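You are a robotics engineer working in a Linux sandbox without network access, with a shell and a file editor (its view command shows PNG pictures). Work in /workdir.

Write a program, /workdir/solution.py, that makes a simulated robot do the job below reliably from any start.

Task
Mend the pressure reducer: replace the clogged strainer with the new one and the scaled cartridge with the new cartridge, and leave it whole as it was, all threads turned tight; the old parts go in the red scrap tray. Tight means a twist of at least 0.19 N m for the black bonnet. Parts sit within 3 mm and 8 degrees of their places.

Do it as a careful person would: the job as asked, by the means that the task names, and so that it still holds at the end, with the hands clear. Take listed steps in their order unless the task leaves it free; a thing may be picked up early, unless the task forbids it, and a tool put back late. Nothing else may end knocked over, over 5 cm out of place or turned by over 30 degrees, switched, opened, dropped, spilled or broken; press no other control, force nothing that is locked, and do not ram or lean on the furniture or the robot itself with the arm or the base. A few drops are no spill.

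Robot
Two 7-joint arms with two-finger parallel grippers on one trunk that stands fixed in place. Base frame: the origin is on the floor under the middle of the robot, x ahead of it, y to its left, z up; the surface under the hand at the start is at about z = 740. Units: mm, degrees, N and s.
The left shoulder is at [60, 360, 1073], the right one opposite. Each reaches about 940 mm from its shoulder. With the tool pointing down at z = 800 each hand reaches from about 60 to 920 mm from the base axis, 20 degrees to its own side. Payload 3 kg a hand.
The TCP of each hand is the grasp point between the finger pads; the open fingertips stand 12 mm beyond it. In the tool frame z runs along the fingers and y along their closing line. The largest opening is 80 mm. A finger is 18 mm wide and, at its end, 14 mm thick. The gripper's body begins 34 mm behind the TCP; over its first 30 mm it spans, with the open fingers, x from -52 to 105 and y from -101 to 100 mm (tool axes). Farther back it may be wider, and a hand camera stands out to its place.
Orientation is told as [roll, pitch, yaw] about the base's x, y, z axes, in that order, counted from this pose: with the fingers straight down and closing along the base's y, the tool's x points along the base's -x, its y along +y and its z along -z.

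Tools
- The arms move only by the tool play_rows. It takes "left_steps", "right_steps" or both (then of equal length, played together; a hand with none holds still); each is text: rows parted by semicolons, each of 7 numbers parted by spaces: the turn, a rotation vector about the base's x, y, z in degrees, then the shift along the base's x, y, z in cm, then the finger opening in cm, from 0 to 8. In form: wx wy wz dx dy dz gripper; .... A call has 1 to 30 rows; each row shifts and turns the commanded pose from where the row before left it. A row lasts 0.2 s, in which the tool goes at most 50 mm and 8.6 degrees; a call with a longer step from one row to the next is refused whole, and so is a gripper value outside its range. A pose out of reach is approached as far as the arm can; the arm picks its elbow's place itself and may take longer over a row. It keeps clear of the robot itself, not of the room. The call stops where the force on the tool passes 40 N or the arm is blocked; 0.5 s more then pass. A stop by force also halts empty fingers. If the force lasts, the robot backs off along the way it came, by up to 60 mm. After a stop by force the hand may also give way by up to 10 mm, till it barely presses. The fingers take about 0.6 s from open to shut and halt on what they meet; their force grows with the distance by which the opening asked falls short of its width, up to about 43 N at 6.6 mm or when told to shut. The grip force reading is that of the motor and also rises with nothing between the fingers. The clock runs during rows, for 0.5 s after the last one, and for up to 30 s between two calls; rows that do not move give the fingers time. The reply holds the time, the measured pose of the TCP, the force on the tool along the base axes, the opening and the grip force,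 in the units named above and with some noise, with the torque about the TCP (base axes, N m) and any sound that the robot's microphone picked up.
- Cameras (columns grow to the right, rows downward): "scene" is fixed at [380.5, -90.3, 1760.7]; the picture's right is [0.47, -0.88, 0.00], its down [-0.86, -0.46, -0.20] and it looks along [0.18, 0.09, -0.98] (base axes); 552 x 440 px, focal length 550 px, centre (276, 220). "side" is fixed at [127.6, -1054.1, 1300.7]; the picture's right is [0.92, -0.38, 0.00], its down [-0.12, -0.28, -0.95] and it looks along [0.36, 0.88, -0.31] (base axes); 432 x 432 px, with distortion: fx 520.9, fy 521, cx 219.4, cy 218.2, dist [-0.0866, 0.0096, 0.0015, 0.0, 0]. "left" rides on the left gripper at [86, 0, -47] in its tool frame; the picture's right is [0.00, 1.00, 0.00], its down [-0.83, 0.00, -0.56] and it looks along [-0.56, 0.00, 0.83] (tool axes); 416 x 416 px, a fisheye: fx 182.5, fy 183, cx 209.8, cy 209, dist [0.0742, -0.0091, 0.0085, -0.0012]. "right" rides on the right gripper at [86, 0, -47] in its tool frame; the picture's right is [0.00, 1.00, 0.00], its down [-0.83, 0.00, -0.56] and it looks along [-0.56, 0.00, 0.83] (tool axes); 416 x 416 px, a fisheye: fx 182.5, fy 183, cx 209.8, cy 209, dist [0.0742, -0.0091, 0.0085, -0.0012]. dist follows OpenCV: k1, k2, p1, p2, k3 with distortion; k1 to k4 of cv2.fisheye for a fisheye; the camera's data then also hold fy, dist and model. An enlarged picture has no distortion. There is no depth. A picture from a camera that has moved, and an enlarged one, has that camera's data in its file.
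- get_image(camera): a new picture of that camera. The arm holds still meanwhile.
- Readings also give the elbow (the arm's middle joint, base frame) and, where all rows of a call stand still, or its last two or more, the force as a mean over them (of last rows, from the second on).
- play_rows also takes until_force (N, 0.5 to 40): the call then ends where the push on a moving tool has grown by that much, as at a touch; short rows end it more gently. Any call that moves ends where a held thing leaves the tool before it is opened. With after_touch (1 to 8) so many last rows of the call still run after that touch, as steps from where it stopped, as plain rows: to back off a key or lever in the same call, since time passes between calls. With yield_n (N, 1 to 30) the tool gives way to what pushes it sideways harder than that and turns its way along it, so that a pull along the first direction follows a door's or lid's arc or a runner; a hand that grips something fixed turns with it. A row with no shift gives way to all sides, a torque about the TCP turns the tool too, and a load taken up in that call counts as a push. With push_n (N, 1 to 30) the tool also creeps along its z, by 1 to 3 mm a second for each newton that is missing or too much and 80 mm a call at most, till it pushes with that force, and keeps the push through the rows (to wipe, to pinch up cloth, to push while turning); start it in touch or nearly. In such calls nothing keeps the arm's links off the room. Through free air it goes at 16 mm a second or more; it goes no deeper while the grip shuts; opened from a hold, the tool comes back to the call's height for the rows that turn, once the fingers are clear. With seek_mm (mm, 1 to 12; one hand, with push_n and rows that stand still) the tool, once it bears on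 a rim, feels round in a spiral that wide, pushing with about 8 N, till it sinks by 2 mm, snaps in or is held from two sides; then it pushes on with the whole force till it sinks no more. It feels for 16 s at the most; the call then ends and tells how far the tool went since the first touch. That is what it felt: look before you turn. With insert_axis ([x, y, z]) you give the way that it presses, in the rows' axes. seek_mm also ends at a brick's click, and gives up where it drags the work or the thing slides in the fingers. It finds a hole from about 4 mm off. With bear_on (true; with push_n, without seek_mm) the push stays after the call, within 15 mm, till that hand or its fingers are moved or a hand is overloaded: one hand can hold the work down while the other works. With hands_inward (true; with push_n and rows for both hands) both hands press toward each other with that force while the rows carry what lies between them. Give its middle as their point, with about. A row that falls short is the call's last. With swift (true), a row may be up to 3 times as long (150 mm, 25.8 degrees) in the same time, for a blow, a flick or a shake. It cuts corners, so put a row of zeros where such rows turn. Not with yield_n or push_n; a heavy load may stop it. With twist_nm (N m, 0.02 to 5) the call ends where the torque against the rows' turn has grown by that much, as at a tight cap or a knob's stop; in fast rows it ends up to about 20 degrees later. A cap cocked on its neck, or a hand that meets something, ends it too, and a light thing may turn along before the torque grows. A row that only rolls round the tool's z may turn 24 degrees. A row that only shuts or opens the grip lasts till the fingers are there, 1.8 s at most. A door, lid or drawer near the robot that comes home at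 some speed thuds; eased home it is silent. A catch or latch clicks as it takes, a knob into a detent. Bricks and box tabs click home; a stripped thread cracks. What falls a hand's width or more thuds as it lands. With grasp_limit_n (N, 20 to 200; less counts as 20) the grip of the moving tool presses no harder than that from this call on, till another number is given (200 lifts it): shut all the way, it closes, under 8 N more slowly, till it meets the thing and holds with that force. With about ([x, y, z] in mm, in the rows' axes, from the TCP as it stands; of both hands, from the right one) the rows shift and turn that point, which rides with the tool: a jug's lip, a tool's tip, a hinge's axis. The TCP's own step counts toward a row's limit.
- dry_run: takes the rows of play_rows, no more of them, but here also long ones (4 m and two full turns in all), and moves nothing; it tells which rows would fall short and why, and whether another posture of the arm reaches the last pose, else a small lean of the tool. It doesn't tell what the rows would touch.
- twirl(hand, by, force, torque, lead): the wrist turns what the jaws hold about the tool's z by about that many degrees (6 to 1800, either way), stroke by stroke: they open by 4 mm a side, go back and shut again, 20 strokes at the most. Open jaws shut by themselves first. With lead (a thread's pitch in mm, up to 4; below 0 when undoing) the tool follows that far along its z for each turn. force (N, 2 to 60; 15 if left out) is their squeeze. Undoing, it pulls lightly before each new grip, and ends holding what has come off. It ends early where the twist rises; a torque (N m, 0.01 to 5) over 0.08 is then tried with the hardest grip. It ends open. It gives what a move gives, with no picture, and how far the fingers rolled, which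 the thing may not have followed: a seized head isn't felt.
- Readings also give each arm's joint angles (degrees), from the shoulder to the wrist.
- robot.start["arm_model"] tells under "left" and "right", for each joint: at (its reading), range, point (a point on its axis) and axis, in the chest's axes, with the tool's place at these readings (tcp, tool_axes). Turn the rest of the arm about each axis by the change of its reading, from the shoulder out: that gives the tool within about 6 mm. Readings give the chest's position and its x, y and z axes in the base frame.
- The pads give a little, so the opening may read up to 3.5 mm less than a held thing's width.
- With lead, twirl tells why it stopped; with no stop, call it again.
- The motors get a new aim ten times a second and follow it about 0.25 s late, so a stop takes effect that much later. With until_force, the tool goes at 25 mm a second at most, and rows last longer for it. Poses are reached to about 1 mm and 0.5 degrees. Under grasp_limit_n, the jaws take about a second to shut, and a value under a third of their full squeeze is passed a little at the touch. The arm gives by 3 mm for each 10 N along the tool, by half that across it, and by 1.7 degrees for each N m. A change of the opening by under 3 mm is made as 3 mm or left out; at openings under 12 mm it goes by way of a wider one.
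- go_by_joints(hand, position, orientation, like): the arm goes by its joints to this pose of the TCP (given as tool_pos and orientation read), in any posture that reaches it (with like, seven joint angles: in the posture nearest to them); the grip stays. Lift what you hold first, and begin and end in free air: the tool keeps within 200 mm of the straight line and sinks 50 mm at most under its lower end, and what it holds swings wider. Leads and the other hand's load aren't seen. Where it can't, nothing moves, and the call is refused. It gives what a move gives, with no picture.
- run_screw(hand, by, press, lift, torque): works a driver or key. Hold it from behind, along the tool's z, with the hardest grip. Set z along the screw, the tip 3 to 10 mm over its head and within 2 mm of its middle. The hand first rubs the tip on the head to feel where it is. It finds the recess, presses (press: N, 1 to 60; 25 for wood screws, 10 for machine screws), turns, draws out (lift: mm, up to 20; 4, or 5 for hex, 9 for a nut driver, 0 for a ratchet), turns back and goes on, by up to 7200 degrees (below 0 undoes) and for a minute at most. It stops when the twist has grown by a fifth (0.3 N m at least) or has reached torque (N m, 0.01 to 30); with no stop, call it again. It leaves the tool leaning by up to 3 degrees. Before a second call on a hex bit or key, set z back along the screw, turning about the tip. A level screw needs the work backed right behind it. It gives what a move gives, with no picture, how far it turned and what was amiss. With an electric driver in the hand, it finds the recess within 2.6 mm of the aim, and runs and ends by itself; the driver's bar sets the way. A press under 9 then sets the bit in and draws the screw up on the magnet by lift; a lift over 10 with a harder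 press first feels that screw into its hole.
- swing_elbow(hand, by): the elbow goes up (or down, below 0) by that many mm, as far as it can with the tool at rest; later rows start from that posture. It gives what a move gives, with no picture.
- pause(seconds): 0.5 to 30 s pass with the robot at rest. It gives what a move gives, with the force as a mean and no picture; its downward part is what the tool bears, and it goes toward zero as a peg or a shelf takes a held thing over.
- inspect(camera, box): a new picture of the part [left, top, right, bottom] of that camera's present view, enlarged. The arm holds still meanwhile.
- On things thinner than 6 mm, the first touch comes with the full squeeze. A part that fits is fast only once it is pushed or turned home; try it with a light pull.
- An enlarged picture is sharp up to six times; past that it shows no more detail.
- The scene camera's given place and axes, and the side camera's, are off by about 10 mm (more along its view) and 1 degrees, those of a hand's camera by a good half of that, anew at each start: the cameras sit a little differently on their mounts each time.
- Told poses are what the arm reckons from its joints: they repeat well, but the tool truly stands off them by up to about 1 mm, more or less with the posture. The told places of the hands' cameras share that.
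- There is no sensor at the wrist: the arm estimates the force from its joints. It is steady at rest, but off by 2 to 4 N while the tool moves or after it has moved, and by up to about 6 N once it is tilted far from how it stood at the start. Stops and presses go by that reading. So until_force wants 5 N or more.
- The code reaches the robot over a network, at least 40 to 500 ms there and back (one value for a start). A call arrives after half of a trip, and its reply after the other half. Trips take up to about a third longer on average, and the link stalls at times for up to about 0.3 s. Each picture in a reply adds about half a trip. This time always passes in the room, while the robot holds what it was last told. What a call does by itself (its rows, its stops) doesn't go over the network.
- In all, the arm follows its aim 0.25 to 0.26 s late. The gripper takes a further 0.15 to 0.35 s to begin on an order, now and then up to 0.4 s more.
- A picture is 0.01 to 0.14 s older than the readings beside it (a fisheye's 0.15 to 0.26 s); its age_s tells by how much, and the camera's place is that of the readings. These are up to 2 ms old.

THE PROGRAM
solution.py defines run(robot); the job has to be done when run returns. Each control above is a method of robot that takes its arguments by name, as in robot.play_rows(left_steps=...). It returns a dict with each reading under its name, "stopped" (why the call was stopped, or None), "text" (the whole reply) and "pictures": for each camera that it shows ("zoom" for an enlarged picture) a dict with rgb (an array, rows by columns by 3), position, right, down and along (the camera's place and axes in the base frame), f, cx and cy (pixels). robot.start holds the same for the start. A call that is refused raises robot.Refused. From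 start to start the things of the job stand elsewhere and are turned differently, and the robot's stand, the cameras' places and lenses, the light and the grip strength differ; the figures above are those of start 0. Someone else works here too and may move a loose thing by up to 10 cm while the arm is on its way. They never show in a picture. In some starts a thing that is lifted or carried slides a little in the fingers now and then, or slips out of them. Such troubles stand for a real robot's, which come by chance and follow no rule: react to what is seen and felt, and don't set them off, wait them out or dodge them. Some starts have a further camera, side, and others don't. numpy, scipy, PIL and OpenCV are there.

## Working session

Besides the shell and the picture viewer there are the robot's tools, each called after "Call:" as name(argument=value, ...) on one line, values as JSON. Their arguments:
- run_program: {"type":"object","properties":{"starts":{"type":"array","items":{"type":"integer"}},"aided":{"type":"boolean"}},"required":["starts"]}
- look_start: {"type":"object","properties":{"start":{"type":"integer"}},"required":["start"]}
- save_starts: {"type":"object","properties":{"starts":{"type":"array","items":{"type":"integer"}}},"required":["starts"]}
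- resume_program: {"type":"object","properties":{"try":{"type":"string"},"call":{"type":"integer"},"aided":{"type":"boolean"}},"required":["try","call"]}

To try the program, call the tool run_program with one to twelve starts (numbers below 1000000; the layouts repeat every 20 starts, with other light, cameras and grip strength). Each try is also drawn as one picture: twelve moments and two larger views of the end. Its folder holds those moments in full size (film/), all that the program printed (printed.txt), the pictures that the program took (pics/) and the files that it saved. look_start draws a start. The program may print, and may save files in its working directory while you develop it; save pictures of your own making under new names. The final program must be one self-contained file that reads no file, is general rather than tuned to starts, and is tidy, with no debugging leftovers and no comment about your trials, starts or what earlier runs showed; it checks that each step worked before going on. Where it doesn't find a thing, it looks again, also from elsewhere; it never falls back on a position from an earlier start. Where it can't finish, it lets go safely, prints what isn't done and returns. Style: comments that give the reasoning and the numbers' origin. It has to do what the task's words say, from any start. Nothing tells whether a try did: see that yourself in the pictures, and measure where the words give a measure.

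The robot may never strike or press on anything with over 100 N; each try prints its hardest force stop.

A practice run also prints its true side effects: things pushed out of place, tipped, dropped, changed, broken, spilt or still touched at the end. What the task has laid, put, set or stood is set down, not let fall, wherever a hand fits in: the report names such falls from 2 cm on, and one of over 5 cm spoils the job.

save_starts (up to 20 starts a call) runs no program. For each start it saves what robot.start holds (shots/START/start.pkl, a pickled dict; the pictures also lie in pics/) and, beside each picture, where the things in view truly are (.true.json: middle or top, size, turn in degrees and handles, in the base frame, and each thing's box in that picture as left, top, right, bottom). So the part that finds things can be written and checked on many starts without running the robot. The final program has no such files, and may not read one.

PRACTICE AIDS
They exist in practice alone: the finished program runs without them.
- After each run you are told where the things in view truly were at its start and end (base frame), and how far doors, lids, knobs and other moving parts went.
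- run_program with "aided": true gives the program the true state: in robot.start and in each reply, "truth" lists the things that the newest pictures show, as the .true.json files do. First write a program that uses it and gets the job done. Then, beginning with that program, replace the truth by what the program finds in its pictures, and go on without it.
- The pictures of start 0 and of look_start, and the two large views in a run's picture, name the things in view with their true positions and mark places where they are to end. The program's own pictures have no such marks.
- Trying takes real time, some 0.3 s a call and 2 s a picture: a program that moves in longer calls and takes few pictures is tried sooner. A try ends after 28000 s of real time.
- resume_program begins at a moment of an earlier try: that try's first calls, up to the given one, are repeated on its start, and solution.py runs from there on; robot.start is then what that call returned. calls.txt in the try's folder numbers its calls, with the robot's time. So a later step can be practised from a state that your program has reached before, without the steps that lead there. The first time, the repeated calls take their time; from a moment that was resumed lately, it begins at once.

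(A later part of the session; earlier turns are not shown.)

Call:
run_program(starts=[0,3,4,5,6,7,8,9,10,15,16,17], aided=true)

```text
start 0: the program ran to its end; ended at 486 s after 282 calls; force stops 1, the hardest at 40 N; side effects: none; picture: runs/016_start0/film.png
truly, at the start (base frame, mm): new strainer middle [639.0, -149.0, 759.0], turned -178.0 degrees; new cartridge middle [613.0, 1.0, 769.0], turned 73.0 degrees; black bonnet middle [535.0, -35.0, 857.0], turned -90.0 degrees; scrap top [481.0, 180.0, 744.0], turned -75.0 degrees; long cut tube middle [592.0, 260.0, 754.0], turned 0.0 degrees; red scrap tray middle [481.0, 180.0, 754.0], turned -75.0 degrees; long cut tube middle [640.0, 260.0, 754.0], turned 0.0 degrees; long cut tube middle [688.0, 260.0, 754.0], turned 0.0 degrees; bright copper tee middle [447.0, 286.0, 749.0], turned 175.0 degrees; red-handled ball valve middle [504.0, 349.0, 765.0], turned -84.0 degrees; bright end cap middle [452.0, 395.0, 747.0], turned 90.0 degrees; pressure reducer leaflet middle [916.0, -28.0, 873.0], turned -79.0 degrees; blue soldering case middle [745.0, -520.0, 759.0], turned -90.0 degrees; bright copper elbow middle [517.0, 456.0, 749.0], turned 155.0 degrees
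truly, at the end (base frame, mm): new strainer middle [535.0, -35.0, 803.0], turned -178.0 degrees; new cartridge middle [535.0, -35.0, 818.0], turned 77.0 degrees; yellow slip ring middle [535.0, -35.0, 833.0], turned -120.0 degrees; red valve spring middle [565.0, 6.0, 766.0], turned 160.0 degrees; brass spring plate middle [552.0, 111.0, 751.0], turned -165.0 degrees; black bonnet middle [647.0, -68.0, 791.0], turned -87.0 degrees; clogged strainer middle [459.0, 175.0, 763.0], turned -75.0 degrees; scaled cartridge middle [504.0, 187.0, 773.0], turned -94.0 degrees; scrap top [481.0, 180.0, 744.0], turned -75.0 degrees; pressure reducer leaflet middle [916.0, -28.0, 873.0], turned -79.0 degrees; red scrap tray middle [481.0, 180.0, 754.0], turned -75.0 degrees; blue-handled ball valve middle [484.0, 562.0, 765.0], turned -98.0 degrees; bright end cap middle [444.0, 450.0, 747.0], turned 90.0 degrees; bright end cap middle [450.0, 505.0, 747.0], turned 90.0 degrees; long cut tube middle [640.0, 260.0, 754.0], turned 0.0 degrees; long cut tube middle [592.0, 260.0, 754.0], turned 0.0 degrees
slip ring: stopped in row 1 (right hand): the force on the tool passed its limit at 40 N (the readings are from after the stop)
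new cartridge: stopped in row 6 (right hand): the held thing left the tool
spring: stopped in row 10 (right hand): the held thing left the tool
Not done: there is no room for the hand at the spring

start 3: the program ran to its end; ended at 328 s after 241 calls; force stops 1, the hardest at 46 N; side effects: none; picture: runs/016_start3/film.png
truly, at the start (base frame, mm): new strainer middle [568.0, -181.0, 759.0], turned 88.0 degrees; new cartridge middle [695.0, -132.0, 769.0], turned 8.0 degrees; black bonnet middle [535.0, -35.0, 857.0], turned -90.0 degrees; scrap top [487.0, 174.0, 744.0], turned -54.0 degrees; long cut tube middle [592.0, 260.0, 754.0], turned 0.0 degrees; red scrap tray middle [487.0, 174.0, 754.0], turned -54.0 degrees; red-handled ball valve middle [504.0, 349.0, 765.0], turned -84.0 degrees; bright copper tee middle [447.0, 286.0, 749.0], turned 175.0 degrees; long cut tube middle [640.0, 260.0, 754.0], turned 0.0 degrees; long cut tube middle [688.0, 260.0, 754.0], turned 0.0 degrees; bright end cap middle [452.0, 395.0, 747.0], turned 90.0 degrees; bright copper elbow middle [517.0, 456.0, 749.0], turned 155.0 degrees; bright end cap middle [444.0, 450.0, 747.0], turned 90.0 degrees; bright end cap middle [450.0, 505.0, 747.0], turned 90.0 degrees
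truly, at the end (base frame, mm): new strainer middle [534.0, -34.0, 803.0], turned 86.0 degrees; new cartridge middle [534.0, -34.0, 818.0], turned 12.0 degrees; yellow slip ring middle [598.0, 17.0, 744.0], turned -90.0 degrees; brass spring plate middle [455.0, 30.0, 751.0], turned 75.0 degrees; black bonnet middle [632.0, -35.0, 791.0], turned -87.0 degrees; clogged strainer middle [466.0, 160.0, 763.0], turned -60.0 degrees; scaled cartridge middle [505.0, 188.0, 773.0], turned -96.0 degrees; scrap top [487.0, 174.0, 744.0], turned -54.0 degrees; red scrap tray middle [487.0, 174.0, 754.0], turned -54.0 degrees; long cut tube middle [640.0, 260.0, 754.0], turned 0.0 degrees; long cut tube middle [592.0, 260.0, 754.0], turned 0.0 degrees; long cut tube middle [688.0, 260.0, 754.0], turned 0.0 degrees; bright copper tee middle [447.0, 286.0, 749.0], turned 175.0 degrees; red-handled ball valve middle [504.0, 349.0, 765.0], turned -84.0 degrees; pressure reducer leaflet middle [854.0, -30.0, 873.0], turned -92.0 degrees; bright end cap middle [452.0, 395.0, 747.0], turned 90.0 degrees
old strainer: stopped in row 3 (right hand): the force on the tool passed its limit at 46 N (the readings are from after the stop)
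new strainer: something has been moved
slip ring: something has been moved
Not done: there is no room for the hand at the slip ring

start 4: the program ran to its end; ended at 531 s after 358 calls; force stops 0; side effects: none; picture: runs/016_start4/film.png
truly, at the start (base frame, mm): new strainer middle [457.0, -12.0, 759.0], turned -73.0 degrees; new cartridge middle [439.0, -93.0, 769.0], turned 178.0 degrees; black bonnet middle [535.0, 15.0, 857.0], turned -90.0 degrees; scrap top [667.0, 31.0, 744.0], turned 124.0 degrees; long cut tube middle [592.0, 310.0, 754.0], turned 0.0 degrees; long cut tube middle [640.0, 310.0, 754.0], turned 0.0 degrees; blue soldering case middle [745.0, -470.0, 759.0], turned -90.0 degrees; long cut tube middle [688.0, 310.0, 754.0], turned 0.0 degrees; bright copper tee middle [447.0, 336.0, 749.0], turned 175.0 degrees; red-handled ball valve middle [504.0, 399.0, 765.0], turned -84.0 degrees; red scrap tray middle [667.0, 31.0, 754.0], turned 124.0 degrees
truly, at the end (base frame, mm): new strainer middle [536.0, 15.0, 803.0], turned -72.0 degrees; new cartridge middle [536.0, 15.0, 818.0], turned 178.0 degrees; black bonnet middle [535.0, 15.0, 857.0], turned 91.0 degrees; clogged strainer middle [646.0, 18.0, 763.0], turned -15.0 degrees; scaled cartridge middle [688.0, 44.0, 773.0], turned -74.0 degrees; scrap top [667.0, 31.0, 744.0], turned 124.0 degrees; red scrap tray middle [667.0, 31.0, 754.0], turned 124.0 degrees; pressure reducer leaflet middle [866.0, 19.0, 873.0], turned -90.0 degrees; bright end cap middle [444.0, 500.0, 747.0], turned 90.0 degrees; bright end cap middle [452.0, 445.0, 747.0], turned 90.0 degrees; red-handled ball valve middle [504.0, 399.0, 765.0], turned -84.0 degrees; bright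 end cap middle [450.0, 555.0, 747.0], turned 90.0 degrees; long cut tube middle [640.0, 310.0, 754.0], turned 0.0 degrees; long cut tube middle [592.0, 310.0, 754.0], turned 0.0 degrees; long cut tube middle [688.0, 310.0, 754.0], turned 0.0 degrees; blue-handled ball valve middle [484.0, 612.0, 765.0], turned -98.0 degrees
Done.

start 5: the program ran to its end; ended at 701 s after 400 calls; force stops 1, the hardest at 40 N; side effects: none; picture: runs/016_start5/film.png
truly, at the start (base frame, mm): new strainer middle [583.0, -110.0, 759.0], turned 55.0 degrees; new cartridge middle [654.0, -17.0, 769.0], turned 164.0 degrees; black bonnet middle [485.0, -35.0, 857.0], turned -90.0 degrees; scrap top [554.0, 120.0, 744.0], turned -108.0 degrees; long cut tube middle [542.0, 260.0, 754.0], turned 0.0 degrees; red scrap tray middle [554.0, 120.0, 754.0], turned -108.0 degrees; long cut tube middle [590.0, 260.0, 754.0], turned 0.0 degrees; long cut tube middle [638.0, 260.0, 754.0], turned 0.0 degrees; red-handled ball valve middle [454.0, 349.0, 765.0], turned -84.0 degrees; bright copper tee middle [397.0, 286.0, 749.0], turned 175.0 degrees
truly, at the end (base frame, mm): new strainer middle [485.0, -35.0, 803.0], turned 55.0 degrees; new cartridge middle [485.0, -35.0, 818.0], turned 168.0 degrees; black bonnet middle [485.0, -35.0, 857.0], turned 93.0 degrees; clogged strainer middle [531.0, 128.0, 763.0], turned -60.0 degrees; scaled cartridge middle [577.0, 113.0, 773.0], turned -90.0 degrees; scrap top [554.0, 120.0, 744.0], turned -108.0 degrees; red scrap tray middle [554.0, 120.0, 754.0], turned -108.0 degrees; pressure reducer leaflet middle [850.0, -23.0, 873.0], turned -101.0 degrees; blue-handled ball valve middle [434.0, 562.0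, 765.0], turned -98.0 degrees; bright end cap middle [400.0, 505.0, 747.0], turned 90.0 degrees; bright end cap middle [394.0, 450.0, 747.0], turned 90.0 degrees; bright copper elbow middle [467.0, 456.0, 749.0], turned 155.0 degrees; bright end cap middle [402.0, 395.0, 747.0], turned 90.0 degrees; long cut tube middle [590.0, 260.0, 754.0], turned 0.0 degrees; long cut tube middle [542.0, 260.0, 754.0], turned 0.0 degrees; red-handled ball valve middle [454.0, 349.0, 765.0], turned -84.0 degrees
old cartridge: stopped in row 1 (right hand): the force on the tool passed its limit at 40 N (the readings are from after the stop)
Done.

start 6: the program ran to its end; ended at 581 s after 405 calls; force stops 0; side effects: none; picture: runs/016_start6/film.png
truly, at the start (base frame, mm): new strainer middle [457.0, -44.0, 759.0], turned 60.0 degrees; new cartridge middle [646.0, -158.0, 769.0], turned -4.0 degrees; black bonnet middle [585.0, 15.0, 857.0], turned -90.0 degrees; scrap top [534.0, 195.0, 744.0], turned -101.0 degrees; long cut tube middle [642.0, 310.0, 754.0], turned 0.0 degrees; long cut tube middle [690.0, 310.0, 754.0], turned 0.0 degrees; red scrap tray middle [534.0, 195.0, 754.0], turned -101.0 degrees; long cut tube middle [738.0, 310.0, 754.0], turned 0.0 degrees; red-handled ball valve middle [554.0, 399.0, 765.0], turned -84.0 degrees; bright copper tee middle [497.0, 336.0, 749.0], turned 175.0 degrees; bright end cap middle [502.0, 445.0, 747.0], turned 90.0 degrees; bright copper elbow middle [568.0, 506.0, 749.0], turned 155.0 degrees; pressure reducer leaflet middle [863.0, -13.0, 873.0], turned -89.0 degrees
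truly, at the end (base frame, mm): new strainer middle [585.0, 14.0, 803.0], turned 60.0 degrees; new cartridge middle [585.0, 14.0, 818.0], turned 0.0 degrees; black bonnet middle [585.0, 15.0, 857.0], turned 62.0 degrees; clogged strainer middle [557.0, 191.0, 763.0], turned -90.0 degrees; scaled cartridge middle [512.0, 199.0, 773.0], turned -90.0 degrees; scrap top [535.0, 195.0, 744.0], turned -101.0 degrees; pressure reducer leaflet middle [863.0, -13.0, 873.0], turned -89.0 degrees; red scrap tray middle [534.0, 195.0, 754.0], turned -101.0 degrees; long cut tube middle [690.0, 310.0, 754.0], turned 0.0 degrees; long cut tube middle [642.0, 310.0, 754.0], turned 0.0 degrees; bright end cap middle [494.0, 500.0, 747.0], turned 90.0 degrees; bright end cap middle [502.0, 445.0, 747.0], turned 90.0 degrees; long cut tube middle [738.0, 310.0, 754.0], turned 0.0 degrees; bright end cap middle [500.0, 555.0, 747.0], turned 90.0 degrees; red-handled ball valve middle [554.0, 399.0, 765.0], turned -84.0 degrees; blue-handled ball valve middle [534.0, 612.0, 765.0], turned -98.0 degrees
spring: it does not sit right
Done.

start 7: the program ran to its end; ended at 577 s after 372 calls; force stops 0; side effects: none; picture: runs/016_start7/film.png
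truly, at the start (base frame, mm): new strainer middle [438.0, -47.0, 759.0], turned -24.0 degrees; new cartridge middle [447.0, -185.0, 769.0], turned 124.0 degrees; black bonnet middle [535.0, -135.0, 857.0], turned -90.0 degrees; scrap top [691.0, -121.0, 744.0], turned -10.0 degrees; long cut tube middle [592.0, 160.0, 754.0], turned 0.0 degrees; long cut tube middle [640.0, 160.0, 754.0], turned 0.0 degrees; long cut tube middle [688.0, 160.0, 754.0], turned 0.0 degrees; red-handled ball valve middle [504.0, 249.0, 765.0], turned -84.0 degrees; bright copper tee middle [447.0, 186.0, 749.0], turned 175.0 degrees
truly, at the end (base frame, mm): new strainer middle [535.0, -136.0, 803.0], turned -8.0 degrees; new cartridge middle [535.0, -136.0, 818.0], turned 154.0 degrees; black bonnet middle [535.0, -135.0, 857.0], turned -29.0 degrees; clogged strainer middle [688.0, -142.0, 763.0], turned -74.0 degrees; scaled cartridge middle [696.0, -99.0, 773.0], turned -87.0 degrees; scrap top [691.0, -121.0, 744.0], turned -10.0 degrees; red scrap tray middle [691.0, -121.0, 754.0], turned -10.0 degrees; pressure reducer leaflet middle [911.0, -125.0, 873.0], turned -79.0 degrees; blue-handled ball valve middle [484.0, 462.0, 765.0], turned -98.0 degrees; medium cut tube middle [558.0, 522.0, 778.0], turned 90.0 degrees; bright copper tee middle [457.0, 534.0, 749.0], turned -172.0 degrees; long cut tube middle [640.0, 160.0, 754.0], turned 0.0 degrees; bright end cap middle [450.0, 405.0, 747.0], turned 90.0 degrees; long cut tube middle [592.0, 160.0, 754.0], turned 0.0 degrees; long cut tube middle [688.0, 160.0, 754.0], turned 0.0 degrees; bright end cap middle [444.0, 350.0, 747.0], turned 90.0 degrees
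old cartridge: the fingers missed it
spring plate: the fingers missed it
Done.

start 8: the program ran to its end; ended at 581 s after 345 calls; force stops 0; side effects: none; picture: runs/016_start8/film.png
truly, at the start (base frame, mm): new strainer middle [425.0, -87.0, 759.0], turned -178.0 degrees; new cartridge middle [549.0, -234.0, 769.0], turned 153.0 degrees; black bonnet middle [535.0, -85.0, 857.0], turned -90.0 degrees; scrap top [491.0, 93.0, 744.0], turned -86.0 degrees; long cut tube middle [640.0, 210.0, 754.0], turned 0.0 degrees; long cut tube middle [592.0, 210.0, 754.0], turned 0.0 degrees; long cut tube middle [688.0, 210.0, 754.0], turned 0.0 degrees; red-handled ball valve middle [504.0, 299.0, 765.0], turned -84.0 degrees; red scrap tray middle [491.0, 93.0, 754.0], turned -86.0 degrees
truly, at the end (base frame, mm): new strainer middle [535.0, -84.0, 803.0], turned -178.0 degrees; new cartridge middle [535.0, -84.0, 818.0], turned 150.0 degrees; black bonnet middle [535.0, -85.0, 857.0], turned -56.0 degrees; clogged strainer middle [514.0, 94.0, 763.0], turned -120.0 degrees; scaled cartridge middle [469.0, 91.0, 773.0], turned -90.0 degrees; scrap top [491.0, 93.0, 744.0], turned -86.0 degrees; pressure reducer leaflet middle [809.0, -82.0, 873.0], turned -107.0 degrees; red scrap tray middle [491.0, 93.0, 754.0], turned -86.0 degrees; blue-handled ball valve middle [484.0, 512.0, 765.0], turned -98.0 degrees; bright end cap middle [450.0, 455.0, 747.0], turned 90.0 degrees; long cut tube middle [640.0, 210.0, 754.0], turned 0.0 degrees; long cut tube middle [592.0, 210.0, 754.0], turned 0.0 degrees; bright end cap middle [444.0, 400.0, 747.0], turned 90.0 degrees; medium cut tube middle [558.0, 572.0, 778.0], turned 90.0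 degrees; long cut tube middle [688.0, 210.0, 754.0], turned 0.0 degrees; bright copper tee middle [457.0, 584.0, 749.0], turned -172.0 degrees
Done.

start 9: the program ran to its end; ended at 242 s after 156 calls; force stops 0; side effects: pv ring is still touched; picture: runs/016_start9/film.png
truly, at the start (base frame, mm): new strainer middle [586.0, 120.0, 759.0], turned -27.0 degrees; new cartridge middle [369.0, -102.0, 769.0], turned 83.0 degrees; black bonnet middle [485.0, 65.0, 857.0], turned -90.0 degrees; scrap top [482.0, 239.0, 744.0], turned -97.0 degrees; long cut tube middle [542.0, 360.0, 754.0], turned 0.0 degrees; long cut tube middle [590.0, 360.0, 754.0], turned 0.0 degrees; long cut tube middle [638.0, 360.0, 754.0], turned 0.0 degrees; red-handled ball valve middle [454.0, 449.0, 765.0], turned -84.0 degrees; red scrap tray middle [482.0, 239.0, 754.0], turned -97.0 degrees; bright copper tee middle [397.0, 386.0, 749.0], turned 175.0 degrees; pressure reducer leaflet middle [759.0, 46.0, 873.0], turned -95.0 degrees
truly, at the end (base frame, mm): new strainer middle [586.0, 120.0, 759.0], turned -27.0 degrees; new cartridge middle [369.0, -102.0, 769.0], turned 83.0 degrees; yellow slip ring middle [612.0, 225.0, 807.0], turned -89.0 degrees; red valve spring middle [406.0, 113.0, 760.0], turned -134.0 degrees; black bonnet middle [582.0, -15.0, 791.0], turned -131.0 degrees; clogged strainer middle [485.0, 65.0, 803.0], turned -90.0 degrees; scaled cartridge middle [484.0, 65.0, 818.0], turned -89.0 degrees; scrap top [482.0, 239.0, 744.0], turned -97.0 degrees; red scrap tray middle [482.0, 239.0, 754.0], turned -97.0 degrees; long cut tube middle [590.0, 360.0, 754.0], turned 0.0 degrees; long cut tube middle [638.0, 360.0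, 754.0], turned 0.0 degrees; long cut tube middle [542.0, 360.0, 754.0], turned 0.0 degrees; pressure reducer leaflet middle [759.0, 46.0, 873.0], turned -95.0 degrees; bright copper tee middle [397.0, 386.0, 749.0], turned 175.0 degrees; red-handled ball valve middle [454.0, 449.0, 765.0], turned -84.0 degrees; bright end cap middle [402.0, 495.0, 747.0], turned 90.0 degrees
slip ring: the arm fell short
slip ring: the arm fell short
slip ring: the arm fell short
slip ring: the arm fell short
slip ring: the arm fell short
slip ring: the arm fell short
slip ring: the arm fell short
slip ring: the arm fell short
Not done: the slip ring keeps giving trouble

start 10: the program ran to its end; ended at 409 s after 244 calls; force stops 0; side effects: none; picture: runs/016_start10/film.png
truly, at the start (base frame, mm): new strainer middle [660.0, -15.0, 759.0], turned 33.0 degrees; new cartridge middle [672.0, 65.0, 769.0], turned -63.0 degrees; black bonnet middle [535.0, 15.0, 857.0], turned -90.0 degrees; scrap top [469.0, 217.0, 744.0], turned -86.0 degrees; red-handled ball valve middle [504.0, 399.0, 765.0], turned -84.0 degrees; long cut tube middle [592.0, 310.0, 754.0], turned 0.0 degrees; long cut tube middle [640.0, 310.0, 754.0], turned 0.0 degrees; long cut tube middle [688.0, 310.0, 754.0], turned 0.0 degrees; bright copper tee middle [447.0, 336.0, 749.0], turned 175.0 degrees; bright end cap middle [452.0, 445.0, 747.0], turned 90.0 degrees; bright copper elbow middle [517.0, 506.0, 749.0], turned 155.0 degrees; red scrap tray middle [469.0, 217.0, 754.0], turned -86.0 degrees; bright end cap middle [444.0, 500.0, 747.0], turned 90.0 degrees
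truly, at the end (base frame, mm): new strainer middle [689.0, -26.0, 757.0], turned 43.0 degrees; new cartridge middle [672.0, 65.0, 769.0], turned -63.0 degrees; yellow slip ring middle [647.0, -80.0, 744.0], turned -76.0 degrees; red valve spring middle [616.0, -34.0, 760.0], turned -160.0 degrees; brass spring plate middle [588.0, -138.0, 751.0], turned -88.0 degrees; black bonnet middle [631.0, 128.0, 791.0], turned 155.0 degrees; clogged strainer middle [494.0, 218.0, 763.0], turned -63.0 degrees; scaled cartridge middle [446.0, 215.0, 773.0], turned -79.0 degrees; scrap top [469.0, 217.0, 744.0], turned -86.0 degrees; bright end cap middle [444.0, 500.0, 747.0], turned 90.0 degrees; bright end cap middle [452.0, 445.0, 747.0], turned 90.0 degrees; red-handled ball valve middle [504.0, 399.0, 765.0], turned -84.0 degrees; bright end cap middle [450.0, 555.0, 747.0], turned 90.0 degrees; blue-handled ball valve middle [484.0, 612.0, 765.0], turned -98.0 degrees; bright copper elbow middle [517.0, 506.0, 749.0], turned 155.0 degrees; pressure reducer leaflet middle [870.0, 3.0, 873.0], turned -91.0 degrees
spring plate: something has been moved
spring: something has been moved
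Not done: the new strainer is nowhere to be seen

start 15: the program ran to its end; ended at 665 s after 389 calls; force stops 0; side effects: none; picture: runs/016_start15/film.png
truly, at the start (base frame, mm): new strainer middle [602.0, -153.0, 759.0], turned 46.0 degrees; new cartridge middle [686.0, 37.0, 769.0], turned -31.0 degrees; black bonnet middle [535.0, 15.0, 857.0], turned -90.0 degrees; scrap top [479.0, 192.0, 744.0], turned -57.0 degrees; long cut tube middle [592.0, 310.0, 754.0], turned 0.0 degrees; long cut tube middle [640.0, 310.0, 754.0], turned 0.0 degrees; long cut tube middle [688.0, 310.0, 754.0], turned 0.0 degrees; red scrap tray middle [479.0, 192.0, 754.0], turned -57.0 degrees; red-handled ball valve middle [504.0, 399.0, 765.0], turned -84.0 degrees; bright copper tee middle [447.0, 336.0, 749.0], turned 175.0 degrees; bright end cap middle [452.0, 445.0, 747.0], turned 90.0 degrees; bright copper elbow middle [518.0, 506.0, 749.0], turned 155.0 degrees; blue soldering case middle [745.0, -470.0, 759.0], turned -90.0 degrees; bright end cap middle [444.0, 500.0, 747.0], turned 90.0 degrees
truly, at the end (base frame, mm): new strainer middle [535.0, 15.0, 803.0], turned 62.0 degrees; new cartridge middle [534.0, 14.0, 818.0], turned -5.0 degrees; black bonnet middle [535.0, 15.0, 857.0], turned 91.0 degrees; clogged strainer middle [458.0, 178.0, 763.0], turned -135.0 degrees; scaled cartridge middle [500.0, 205.0, 773.0], turned -89.0 degrees; scrap top [479.0, 192.0, 744.0], turned -57.0 degrees; pressure reducer leaflet middle [895.0, 15.0, 873.0], turned -82.0 degrees; red scrap tray middle [479.0, 192.0, 754.0], turned -57.0 degrees; bright end cap middle [444.0, 500.0, 747.0], turned 90.0 degrees; bright end cap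 middle [452.0, 445.0, 747.0], turned 90.0 degrees; red-handled ball valve middle [504.0, 399.0, 765.0], turned -84.0 degrees; bright end cap middle [450.0, 555.0, 747.0], turned 90.0 degrees; long cut tube middle [640.0, 310.0, 754.0], turned 0.0 degrees; long cut tube middle [592.0, 310.0, 754.0], turned 0.0 degrees; long cut tube middle [688.0, 310.0, 754.0], turned 0.0 degrees; blue-handled ball valve middle [484.0, 612.0, 765.0], turned -98.0 degrees
Done.

start 16: the program ran to its end; ended at 639 s after 438 calls; force stops 0; side effects: none; picture: runs/016_start16/film.png
truly, at the start (base frame, mm): new strainer middle [455.0, -261.0, 759.0], turned 88.0 degrees; new cartridge middle [636.0, -231.0, 769.0], turned -148.0 degrees; black bonnet middle [535.0, -135.0, 857.0], turned -90.0 degrees; scrap top [487.0, 54.0, 744.0], turned -62.0 degrees; long cut tube middle [592.0, 160.0, 754.0], turned 0.0 degrees; red-handled ball valve middle [504.0, 249.0, 765.0], turned -84.0 degrees; red scrap tray middle [487.0, 54.0, 754.0], turned -62.0 degrees; bright copper tee middle [447.0, 186.0, 749.0], turned 175.0 degrees; long cut tube middle [640.0, 160.0, 754.0], turned 0.0 degrees; long cut tube middle [688.0, 160.0, 754.0], turned 0.0 degrees; bright end cap middle [452.0, 295.0, 747.0], turned 90.0 degrees; bright copper elbow middle [517.0, 356.0, 749.0], turned 155.0 degrees; bright end cap middle [444.0, 350.0, 747.0], turned 90.0 degrees
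truly, at the end (base frame, mm): new strainer middle [535.0, -135.0, 803.0], turned 88.0 degrees; new cartridge middle [536.0, -135.0, 818.0], turned -151.0 degrees; yellow slip ring middle [536.0, -135.0, 833.0], turned -61.0 degrees; red valve spring middle [629.0, -23.0, 760.0], turned -120.0 degrees; brass spring plate middle [455.0, -71.0, 751.0], turned 75.0 degrees; black bonnet middle [632.0, -135.0, 791.0], turned -87.0 degrees; clogged strainer middle [466.0, 43.0, 763.0], turned -61.0 degrees; scaled cartridge middle [509.0, 66.0, 773.0], turned -90.0 degrees; scrap top [487.0, 54.0, 744.0], turned -62.0 degrees; pressure reducer leaflet middle [836.0, -93.0, 873.0], turned -88.0 degrees; blue-handled ball valve middle [484.0, 462.0, 765.0], turned -98.0 degrees; medium cut tube middle [558.0, 522.0, 778.0], turned 90.0 degrees; bright copper tee middle [457.0, 534.0, 749.0], turned -172.0 degrees; bright end cap middle [450.0, 405.0, 747.0], turned 90.0 degrees; bright end cap middle [444.0, 350.0, 747.0], turned 90.0 degrees; short cut tube middle [606.0, 522.0, 768.0], turned 90.0 degrees
spring: something has been moved
spring: something has been moved
spring: something has been moved
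spring: something has been moved
spring: something has been moved
spring: something has been moved
spring: something has been moved
spring: something has been moved
Not done: the spring keeps giving trouble

start 17: the program ran to its end; ended at 322 s after 213 calls; force stops 0; side effects: none; picture: runs/016_start17/film.png
truly, at the start (base frame, mm): new strainer middle [472.0, 4.0, 759.0], turned 91.0 degrees; new cartridge middle [718.0, -144.0, 769.0], turned -159.0 degrees; black bonnet middle [535.0, -35.0, 857.0], turned -90.0 degrees; scrap top [475.0, 161.0, 744.0], turned -97.0 degrees; long cut tube middle [592.0, 260.0, 754.0], turned 0.0 degrees; long cut tube middle [640.0, 260.0, 754.0], turned 0.0 degrees; red-handled ball valve middle [504.0, 349.0, 765.0], turned -84.0 degrees; long cut tube middle [688.0, 260.0, 754.0], turned 0.0 degrees; red scrap tray middle [475.0, 161.0, 754.0], turned -97.0 degrees; bright copper tee middle [447.0, 286.0, 749.0], turned 175.0 degrees; bright end cap middle [452.0, 395.0, 747.0], turned 90.0 degrees; bright copper elbow middle [517.0, 456.0, 749.0], turned 155.0 degrees; bright end cap middle [444.0, 450.0, 747.0], turned 90.0 degrees
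truly, at the end (base frame, mm): new strainer middle [535.0, -35.0, 803.0], turned 90.0 degrees; new cartridge middle [718.0, -144.0, 769.0], turned -159.0 degrees; yellow slip ring middle [615.0, 109.0, 744.0], turned -75.0 degrees; red valve spring middle [455.0, -82.0, 760.0], turned -39.0 degrees; brass spring plate middle [615.0, -131.0, 751.0], turned -149.0 degrees; black bonnet middle [631.0, -34.0, 791.0], turned 155.0 degrees; clogged strainer middle [499.0, 159.0, 763.0], turned -99.0 degrees; scaled cartridge middle [452.0, 163.0, 773.0], turned -86.0 degrees; scrap top [475.0, 161.0, 744.0], turned -97.0 degrees; red scrap tray middle [475.0, 161.0, 754.0], turned -97.0 degrees; long cut tube middle [592.0, 260.0, 754.0], turned 0.0 degrees; long cut tube middle [640.0, 260.0, 754.0], turned 0.0 degrees; bright copper tee middle [447.0, 286.0, 749.0], turned 175.0 degrees; long cut tube middle [688.0, 260.0, 754.0], turned 0.0 degrees; pressure reducer leaflet middle [896.0, -2.0, 873.0], turned -80.0 degrees; red-handled ball valve middle [504.0, 349.0, 765.0], turned -84.0 degrees
spring: stopped in row 5 (right hand): the held thing left the tool
Not done: there is no room for the hand at the new cartridge
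```

```bash
cd /workdir; grep -h SURVEY runs/016_*/log.txt | cut -c1-150; for s in 0 3 5; do echo == $s; grep -B8 -A1 "passed its limit" runs/016_start$s/log.txt | grep -v PRINT | cut -c1-200 | head -10; done; echo == 7;  grep -B5 "missed it" runs/016_start7/log.txt | cut -c1-200; echo == 9; grep -m1 -B5 -A6 "fell short" runs/016_start9/log.txt | cut -c1-200
```

```text
  41.9 SURVEY [535.4 -34.5 739. ] mount [0.78, 3.18, -8.04, -0.06, 0.16, -0.15] pipes 87
  40.8 SURVEY [534.4  15.3 738.1] mount [-2.47, 1.79, 14.97, 0.15, -0.22, -0.47] pipes 87
  51.6 SURVEY [535.3  15.  739.3] mount [1.39, 0.51, -3.83, -0.3, 0.11, 0.26] pipes 87
  41.1 SURVEY [ 534.7 -133.5  738.4] mount [-2.65, 1.44, -2.37, -0.15, -0.06, 0.28] pipes 87
  35.9 SURVEY [534.6 -34.5 739.2] mount [-4.48, 4.63, 8.29, -0.1, -0.07, 0.24] pipes 87
  32.5 SURVEY [535.  -34.4 738.1] mount [0.57, -2.48, 1.1, -0.52, -0.13, -0.25] pipes 90
  33.6 SURVEY [534.3  15.5 739.3] mount [0.12, -3.15, 5.26, 0.16, -0.14, -0.01] pipes 91
  41.2 SURVEY [484.9 -34.6 738.9] mount [-2.49, 0.02, -4.38, 0.02, 0.1, 0.19] pipes 87
  32.6 SURVEY [585.9  14.9 739.3] mount [-1.52, 1.41, 2.75, -0.03, -0.35, -0.59] pipes 87
  35.5 SURVEY [ 534.4 -135.5  738. ] mount [-2.22, -2.22, -1.57, 0.08, -0.08, 0.06] pipes 87
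  44.0 SURVEY [534.7 -84.6 738.7] mount [0.9, -0.13, 8.44, -0.16, 0.42, -0.2] pipes 87
  32.5 SURVEY [484.6  65.1 738.1] mount [-0.83, -0.95, -7.74, -0.01, -0.18, 0.28] pipes 90
== 0
 222.4   park slip ring [534.5 -35.3 842.2] [-0.1 -0.1 19.8] 37.0
 222.4   spot [144. 112.   0.] cpu 0.64
 222.4     travel [679.4  77.  764.6] [  0   0 -10] clear 20.0
 231.9   lower slip ring [678.9  76.8 764.4] [ 0.  -0.1 -9.8] 37.0
 231.9     fit #40 slip ring sc 0.61 foot [679.   77.  750.8] tilt 0.2 shift [-0.  -0.3  0. ] err [-1.   1.  -0.2] 0
 236.8     fit #41 slip ring sc 0.66 foot [679.7  77.4 739.5] tilt 0.7 shift [-0.3  0.2 -0.1] err [-1.2  0.4 -0.5] 0
 236.8   short by 0.56
 236.8   release slip ring [680.   77.  753.2] [ 0.1 -0.1 -9.8] 37.0
 238.8      >> [679.8, 77.0, 752.2] [0.0, -0.1, -10.1] 51.8 [-1.4, -1.3, 0.6] ['stopped in row 1 (right hand): the force on the tool passed its limit at 40 N (the readings are from after the']
 238.8 RECOVER SLIP RING [679.8  77.  752.2] [  0.   -0.1 -10.1] 51.8
== 3
 216.0   short by -0.1
 216.0   release old cartridge [505.7 187.4 799.8] [  0.    0.  -10.1] 14.4
 218.7     fit #49 old cartridge sc 0.62 foot [504.5 187.6 741.9] tilt 0.3 shift [-0.6 -0.  -0. ] err [-0.3 -0.5 -1.6] 0
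 218.7 PICK OLD STRAINER [505.4 187.7 844.8] [  0.    0.  -10.1] 29.4
 218.7     travel [535.  -34.4 871.1] [  0   0 -10] clear 20.0
 222.9     fit #51 old strainer sc 0.67 foot [534.7 -34.6 781.4] tilt 0.5 shift [-0.2 -0.4 -0.7] err [-0.2  0.3 -2.1] 0
 228.3   scrap old strainer [534.3 -34.8 825.1] [ -0.1  -0.1 -10.1] 38.6
 228.3     travel [466.  159.7 825.8] [  0   0 -10] clear 20.0
 229.5      >> [534.3, -34.8, 825.1] [-0.1, 0.0, -10.1] 38.6 [2.9, 0.7, 2.4] ['stopped in row 3 (right hand): the force on the tool passed its limit at 46 N (the readings are from after the']
 229.5 RECOVER OLD STRAINER [534.3 -34.8 825.1] [ -0.1   0.  -10.1] 38.6
== 5
 228.6     fit #40 slip ring sc 0.69 foot [437.1 157.7 750.4] tilt 0.4 shift [0.2 0.3 0. ] err [ 0.2  0.6 -1.6] 0
 233.4     fit #41 slip ring sc 0.7 foot [437.1 157.5 739. ] tilt 0.3 shift [-0.1 -0.1 -0.1] err [ 0.2  0.5 -1. ] 0
 233.4   short by 0.14
 233.4   release slip ring [437.2 157.1 752.5] [  0.    0.  -54.8] 36.7
 237.3     fit #42 slip ring sc 0.76 foot [437.4 157.3 738.6] tilt 0.1 shift [ 0.3 -0.2 -0.4] err [ 0.4  0.3 -1.4] 0
 237.3 PICK OLD CARTRIDGE [436.3 157.2 796.7] [  0.1   0.  -54.8] 51.7
 237.3     travel [484.9 -34.6 889.7] [  0   0 -55] clear 20.0
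 242.4     fit #44 old cartridge sc 0.61 foot [485.2 -34.3 787.4] tilt 0.2 shift [ 0.4  0.3 -0.5] err [ 0.3 -0.3 -1.1] 0
 249.2      >> [485.6, -33.7, 844.6] [0.1, 0.0, -54.8] 22.4 [1.1, 0.3, 0.0] ['stopped in row 1 (right hand): the force on the tool passed its limit at 40 N (the readings are from after the']
 249.2 RECOVER NONE [485.6 -33.7 844.6] [  0.1   0.  -54.8] 22.4
== 7
 209.3   release slip ring [647.1  -7.1 751.7] [ 0.   0.1 80.3] 36.0
 212.1     fit #42 slip ring sc 0.77 foot [646.9  -7.6 737.3] tilt 0.1 shift [ 0.5  0.1 -0.8] err [-0.1 -0.6 -2.7] 0
 212.1 PICK OLD CARTRIDGE [647.3  -7.2 795.9] [ 0.   0.1 80. ] 52.0
 212.1     travel [ 534.4 -135.5  888.8] [ 0  0 80] clear 20.0
 216.1     fit #44 old cartridge sc 0.63 foot [ 533.9 -136.9  786.2] tilt 0.3 shift [-0.5 -1.2 -0.8] err [-1.1 -0.8 -2.3] 0
 221.7 PRINT old cartridge: the fingers missed it
--
 398.1   release spring [ 533.9 -137.7  868.4] [-0.3 -0.1 64.2] 23.2
 401.4     fit #86 spring sc 0.51 foot [ 534.9 -135.6  829.1] tilt 3.8 shift [ 1.4  2.3 -0.9] err [ 0.2 -0.6 -3.9] 0
 401.4 PICK SPRING PLATE [ 532.8 -137.7  911.6] [-0.1 -0.2 65.2] 38.2
 401.4     travel [614.2 -55.3 807. ] [0 0 5] clear 20.0
 405.8     fit #88 spring plate sc 0.76 foot [614.6 -55.2 737.3] tilt 0.2 shift [0.4 0.1 0.1] err [-0.4 -1.2 -2.7] 0
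 411.3 PRINT spring plate: the fingers missed it
== 9
 170.5     travel [484.6  65.1 885.7] [0 0 5] clear 20.0
 173.8     fit #38 slip ring sc 0.74 foot [483.8  65.6 827.2] tilt 0.3 shift [-0.7  0.5  0.1] err [-0.1  0.6 -1.8] 0
 179.6   park slip ring [483.6  65.9 841.2] [-0.2  0.   4.9] 36.4
 179.6   spot [128. 160.   0.] cpu 0.65
 179.6     travel [612.3 225.4 764.1] [0 0 5] clear 20.0
 188.2 PRINT slip ring: the arm fell short
 188.2 RECOVER SLIP RING [610.8 223.8 787.2] [ 0.1 -0.2  4.9] 36.4
 192.1   park slip ring [610.9 223.7 817.1] [ 0.1 -0.1  4.8] 36.4
 192.1   spot [128. 160.   0.] cpu 0.63
 192.1     travel [612.3 225.4 764.1] [0 0 5] clear 20.0
 195.2 PRINT slip ring: the arm fell short
 195.2 RECOVER SLIP RING [611.5 224.4 796.5] [-0.1  0.   4.8] 36.4
```

```bash
cd /workdir; for s in 0 3 17 10; do echo == $s; tail -32 runs/016_start$s/log.txt | cut -c1-170; done
```

```text
== 0
 435.9     travel [535.6 -34.2 870.8] [ 0  0 50] clear 20.0
 443.3     fit #82 new cartridge sc 0.58 foot [536.  -34.2 787. ] tilt 0.4 shift [ 0.   0.3 -0.2] err [-0.2  0.6 -1.5] 0
 443.3   lower slip ring [536.2 -34.5 870.2] [ 0.1 -0.1 50.1] 37.0
 443.3     fit #83 slip ring sc 0.59 foot [536.3 -34.  856.5] tilt 0.4 shift [ 0.2  0.7 -0.4] err [ 0.2 -0.  -1.5] 0
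 450.7     fit #84 slip ring sc 0.51 foot [534.7 -35.1 828.2] tilt 0.1 shift [-0.8 -1.1  0.6] err [-0.3 -0.1 -0.8] 0
 450.7   short by 0.25
 450.7   release slip ring [535.4 -34.4 841.3] [ 0.1 -0.1 50.1] 37.0
 454.6     fit #85 slip ring sc 0.64 foot [535.4 -34.3 828. ] tilt 0.9 shift [ 0.7  0.7 -0.2] err [ 0.4  0.7 -1. ] 0
 454.6 PICK SPRING [535.2 -34.8 885.6] [ 0.1 -0.1 50.1] 51.8
 454.6     travel [612.8  77.3 823.1] [ 0  0 20] clear 20.0
 459.2     fit #87 spring sc 0.56 foot [613.   77.1 739.9] tilt 1.1 shift [ 0.2 -0.   0.8] err [-0.6  0.2 -1. ] 0
 466.1   install spring [614.1  77.2 779. ] [-0.1  0.  20.1] 23.8
 466.1     travel [536.5 -34.4 897. ] [ 0  0 20] clear 20.0
 471.8      >> [553.4, -9.1, 896.6] [0.0, -0.1, 20.1] 13.9 [-2.2, -0.2, -0.9] ['heard: thud', 'stopped in row 10 (right hand): the held thing left the tool; the commanded
 471.8 PRINT spring: stopped in row 10 (right hand): the held thing left the tool
 471.8 RECOVER SPRING [553.4  -9.1 896.6] [ 0.  -0.1 20.1] 13.9
 477.9 PICK SPRING [553.7  -9.7 926.9] [ 0.  -0.1 20.1] 37.0
 477.9 FIND SPRING [553.7  -9.7 926.9] [ 0.  -0.1 20.1] 37.0
 477.9     fit #89 spring sc 0.25 foot [574.1   9.3 734.5] tilt 0.3 shift [-5.5 -4.2 -4.5] err [  9.    3.3 -12.4] 0
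 477.9     fit #90 spring sc 0.26 foot [431.6 187.4 740.2] tilt 1.3 shift [-0.3  1.8  1.3] err [-133.9  181.3   -6.7] 0
 477.9     fit #91 spring sc 0.21 foot [494.8 357.2 733.7] tilt 0.5 shift [-0.7 -4.2 -5.3] err [-70.3 351.3 -13.2] 0
 477.9     travel [ 621.4  -34.5 1039. ] [0 0 0] clear 20.0
 484.2     fit #93 spring sc 0.65 foot [565.5   5.8 745.4] tilt 1.1 shift [-1.9 -3.3  6.4] err [ 0.6  0.2 -1.5] 0
 484.2 PRINT Not done: there is no room for the hand at the spring
 484.2 END bonnet [647.0, -68.0, 791.0] 0
 484.2 END spring [565.0, 6.0, 766.0] 0
 484.2 END spring plate [552.0, 111.0, 751.0] 0
 484.2 END slip ring [535.0, -35.0, 833.0] 0
 484.2 END old cartridge [504.0, 187.0, 773.0] 0
 484.2 END old strainer [459.0, 175.0, 763.0] 0
 484.2 END new strainer [535.0, -35.0, 803.0] 0
 484.2 END new cartridge [535.0, -35.0, 818.0] 0
== 3
 287.3   release new strainer [534.8 -34.1 826.4] [-0.2 -0.2 80. ] 36.7
 290.4     fit #71 new strainer sc 0.68 foot [534.8 -34.  782. ] tilt 0.4 shift [-0.3 -0.1 -0.1] err [-0.2  0.1 -1.5] 0
 290.4 PICK NEW CARTRIDGE [534.7 -34.7 869.6] [ 0.  -0.1 80. ] 51.7
 290.4     travel [ 694.8 -132.3  838.1] [  0   0 -10] clear 20.0
 295.0     fit #73 new cartridge sc 0.66 foot [ 695.4 -132.   737.1] tilt 0.5 shift [0.9 0.  0.8] err [ 0.6 -0.1 -2.4] 0
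 300.2   install new cartridge [ 696.  -132.3  796.2] [  0.   0. -10.] 14.4
 300.2     travel [535.5 -34.7 891.3] [  0   0 -10] clear 20.0
 306.8     fit #74 new strainer sc 0.6 foot [534.5 -34.1 782.4] tilt 0.2 shift [-0.3 -0.2  0.4] err [-0.5 -0.1 -1.1] 0
 306.8   lower new cartridge [535.5 -34.7 891.8] [  0.    0.1 -10. ] 14.4
 306.8     fit #75 new cartridge sc 0.64 foot [532.7 -34.3 833.2] tilt 0.5 shift [-2.3  0.   0.5] err [-0.2 -0.5 -2.3] 0
 315.0     fit #76 new cartridge sc 0.64 foot [534.8 -33.3 787.3] tilt 0.9 shift [-0.4  0.4  0.6] err [ 0.5  0.3 -2.2] 0
 315.0   short by 0.23
 315.0   release new cartridge [537.5 -34.3 845.2] [  0.    0.  -10.1] 14.4
 317.9     fit #77 new cartridge sc 0.63 foot [535.5 -33.8 786.5] tilt 0.8 shift [ 0.6 -0.1 -0.8] err [ 1.1  0.2 -2. ] 0
 317.9 PICK SLIP RING [537.1 -34.5 888.8] [  0.    0.  -10.1] 29.4
 317.9     travel [616.7 113.7 794.1] [  0   0 -10] clear 20.0
 321.8     fit #79 slip ring sc 0.0 foot [621.5 108.  736.6] tilt 0.9 shift [ 4.7 -5.9  1. ] err [21.5 82.  -3.4] 0
 321.8 FIND SLIP RING [616.5 113.6 794.2] [  0.   -0.1 -10.1] 52.4
 321.8     fit #81 slip ring sc 0.7 foot [598.2  17.5 737.7] tilt 0.7 shift [-0.7 -0.2  0. ] err [ 0.2  0.5 -2.3] 0
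 321.8     fit #82 old cartridge sc 0.42 foot [505.4 187.7 742.1] tilt 0.1 shift [0.7 0.1 0.1] err [ 0.4 -0.3 -1.4] 0
 321.8 PRINT slip ring: something has been moved
 321.8 RECOVER NONE [616.5 113.6 794.2] [  0.   -0.1 -10.1] 52.4
 328.1 PICK SLIP RING [616.6 113.8 823.7] [  0.    0.  -10.1] 72.4
 328.1 PRINT Not done: there is no room for the hand at the slip ring
 328.1 END bonnet [632.0, -35.0, 791.0] 0
 328.1 END spring [453.0, -82.0, 760.0] 0
 328.1 END spring plate [455.0, 30.0, 751.0] 0
 328.1 END slip ring [598.0, 17.0, 744.0] 0
 328.1 END old cartridge [505.0, 188.0, 773.0] 0
 328.1 END old strainer [466.0, 160.0, 763.0] 0
 328.1 END new strainer [534.0, -34.0, 803.0] 0
 328.1 END new cartridge [534.0, -34.0, 818.0] 0
== 17
 283.2   find_tray old strainer [498.9 157.8 826.8] [  0.   -0.1 184.9] 36.5
 283.2   tray [474.2 161.5 739.2] 173.2 [475.0, 161.0, 744.0] 173.0
 283.2     travel [498.  158.2 799.1] [  0   0 170] clear 20.0
 287.9   lower old strainer [498.  157.6 798.9] [ -0.1  -0.2 170.3] 36.2
 287.9     fit #58 old strainer sc 0.61 foot [498.  157.6 755.1] tilt 0.2 shift [ 0.1 -0.5  0. ] err [-0.9 -0.5 -1.4] 0
 291.7      >> [498.3, 159.6, 786.3] [-0.1, -0.2, 170.3] 36.2 [-0.4, -1.4, 1.1] ['stopped in row 6 (right hand): the force on the tool changed by as much as was asked; th
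 291.7     fit #59 old strainer sc 0.66 foot [498.2 159.4 742.5] tilt 0.2 shift [-0.1 -0.2  0.1] err [-0.8  0.3 -2. ] 0
 291.7   short by -0.69
 291.7   release old strainer [498.3 159.6 786.3] [ -0.1  -0.2 170.3] 36.2
 295.0     fit #60 old strainer sc 0.68 foot [498.3 159.2 742.6] tilt 0.3 shift [ 0.2 -0.2  0.1] err [-0.6  0.2 -0.9] 0
 295.0 PICK NEW STRAINER [498.4 159.1 831.3] [ -0.1  -0.2 170.3] 52.3
 295.0     travel [472.1   4.6 827. ] [  0   0 170] clear 20.0
 298.6     fit #62 new strainer sc 0.66 foot [471.5   4.3 738.5] tilt 0.3 shift [-0.5 -0.4  0.5] err [-0.4  0.2 -1. ] 0
 305.3   install new strainer [471.4   3.7 782.4] [  0.1   0.  169.8] 37.0
 305.3     travel [534.5 -35.1 868.3] [  0   0 170] clear 20.0
 310.1     fit #63 valve sc 0.5 foot [535.5 -34.6 760.7] tilt 1.0 shift [ 0.4 -0.1 -0.5]
 310.1   lower new strainer [534.2 -35.8 868. ] [  0.1   0.  169.8] 37.0
 310.1     fit #64 new strainer sc 0.68 foot [534.5 -35.7 824.5] tilt 0.3 shift [ 0.1 -0.3  0.3] err [-0.5  0.4 -1. ] 0
 318.2     fit #65 new strainer sc 0.68 foot [535.1 -34.5 782.6] tilt 0.2 shift [ 0.5 -0.4 -0.1] err [ 0.1  0.5 -1.9] 0
 318.2   short by -0.6
 318.2   release new strainer [534.3 -34.3 826.3] [  0.1   0.  169.9] 37.0
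 321.4     fit #66 new strainer sc 0.73 foot [534.7 -34.5 782.4] tilt 0.2 shift [-0.4 -0.1 -0.2] err [-0.3  0.4 -1.1] 0
 321.4 PICK NEW CARTRIDGE [533.9 -34.3 870.4] [  0.    0.  169.8] 52.1
 321.4 PRINT Not done: there is no room for the hand at the new cartridge
 321.4 END bonnet [631.0, -34.0, 791.0] 0
 321.4 END spring [455.0, -82.0, 760.0] 0
 321.4 END spring plate [615.0, -131.0, 751.0] 0
 321.4 END slip ring [615.0, 109.0, 744.0] 0
 321.4 END old cartridge [452.0, 163.0, 773.0] 0
 321.4 END old strainer [499.0, 159.0, 763.0] 0
 321.4 END new strainer [535.0, -35.0, 803.0] 0
 321.4 END new cartridge [718.0, -144.0, 769.0] 0
== 10
 374.3     fit #76 new strainer sc 0.11 foot [792.2 359.4 740.1] tilt 0.4 shift [-2.1  4.1  2. ] err [103.3 385.4   2.6] 80
 374.3     fit #77 new strainer sc 0.14 foot [684.4 -24.8 735.4] tilt 0.5 shift [-5.9 -0.3 -2.8] err [-4.5  1.  -2.1] 80
 374.3     travel [ 544.4   15.3 1038.1] [0 0 0] clear 20.0
 379.0     fit #79 new strainer sc 0.13 foot [790. 396. 739.] tilt 0.3 shift [-4.4  4.8  0.8] err [101.  422.1   1.5] 80
 379.0     fit #80 new strainer sc 0.13 foot [682.8 -25.5 735.6] tilt 1.5 shift [ 0.9  6.9 -2.5] err [-5.7  0.3 -1.9] 80
 379.0     fit #81 new strainer sc 0.03 foot [ 416.3 -361.   738.8] tilt 0.3 shift [-2.2 -0.4  0.6] err [-272.8 -335.     1.3] 80
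 379.0     travel [ 594.4 -134.7 1038.1] [0 0 0] clear 20.0
 384.1     fit #83 new strainer sc 0.1 foot [ 371.6 -204.5  741.4] tilt 1.0 shift [-6.8  0.5  3.3] err [-317.4 -178.2    3.9] 80
 384.1     fit #84 new strainer sc 0.15 foot [790.8 386.1 740. ] tilt 0.2 shift [-3.6  2.8  1.9] err [101.8 412.1   2.5] 80
 384.1     fit #85 new strainer sc 0.06 foot [ 364.  -256.6  741.1] tilt 0.5 shift [-6.6 -0.   2.9] err [-325.2 -230.7    3.6] 80
 384.1     travel [ 594.4  165.3 1038.1] [0 0 0] clear 20.0
 390.4     fit #87 new strainer sc 0.07 foot [534.   19.4 778.6] tilt 0.8 shift [-0.2  4.  -7.5] err [-154.8   45.3   41.1] 80
 390.4     fit #88 new strainer sc 0.11 foot [793.1 402.2 739.2] tilt 0.2 shift [-5.3  6.9  1.1] err [104.1 428.2   1.7] 80
 390.4     fit #89 new strainer sc 0.29 foot [669.6  -7.8 737.8] tilt 3.2 shift [-1.   2.  -0.4] err [-19.6  19.3   0.2] 80
 390.4     fit #90 new strainer sc 0.06 foot [ 465.2 -207.6  733.7] tilt 0.3 shift [-5.4  5.1 -4.4] err [-223.9 -181.6   -3.8] 80
 390.4     travel [ 644.4 -244.7 1058.1] [0 0 0] clear 20.0
 399.4     fit #92 new strainer sc 0.07 foot [ 429.1 -210.9  735.5] tilt 0.3 shift [ 6.7  1.7 -2.7] err [-259.9 -185.    -2. ] 80
 399.4     fit #93 new strainer sc 0.12 foot [796.8 288.4 739.4] tilt 0.4 shift [-1.4  1.   1.3] err [108.  314.4   1.9] 80
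 399.4     fit #94 new strainer sc 0.12 foot [793.9 386.  739.5] tilt 0.2 shift [-4.6  2.6  1.4] err [104.8 412.    2. ] 80
 399.4     travel [ 504.4 -114.7 1018.1] [0 0 0] clear 20.0
 406.3     fit #96 new strainer sc 0.14 foot [790.2 402.6 734.6] tilt 0.1 shift [ 3.8 -4.8 -3.5] err [101.2 428.6  -2.9] 80
 406.3     fit #97 new strainer sc 0.16 foot [787.6 386.7 739.7] tilt 0.4 shift [-2.7  3.4  1.6] err [ 98.7 412.8   2.2] 80
 406.3     fit #98 new strainer sc 0.07 foot [ 655.3 -312.2  737.9] tilt 0.3 shift [ 4.9  4.4 -0.2] err [ -33.7 -286.3    0.4] 80
 406.3 PRINT Not done: the new strainer is nowhere to be seen
 406.3 END bonnet [631.0, 128.0, 791.0] 0
 406.3 END spring [616.0, -34.0, 760.0] 0
 406.3 END spring plate [588.0, -138.0, 751.0] 0
 406.3 END slip ring [647.0, -80.0, 744.0] 0
 406.3 END old cartridge [446.0, 215.0, 773.0] 0
 406.3 END old strainer [494.0, 218.0, 763.0] 0
 406.3 END new strainer [689.0, -26.0, 757.0] 80
 406.3 END new cartridge [672.0, 65.0, 769.0] 0
```

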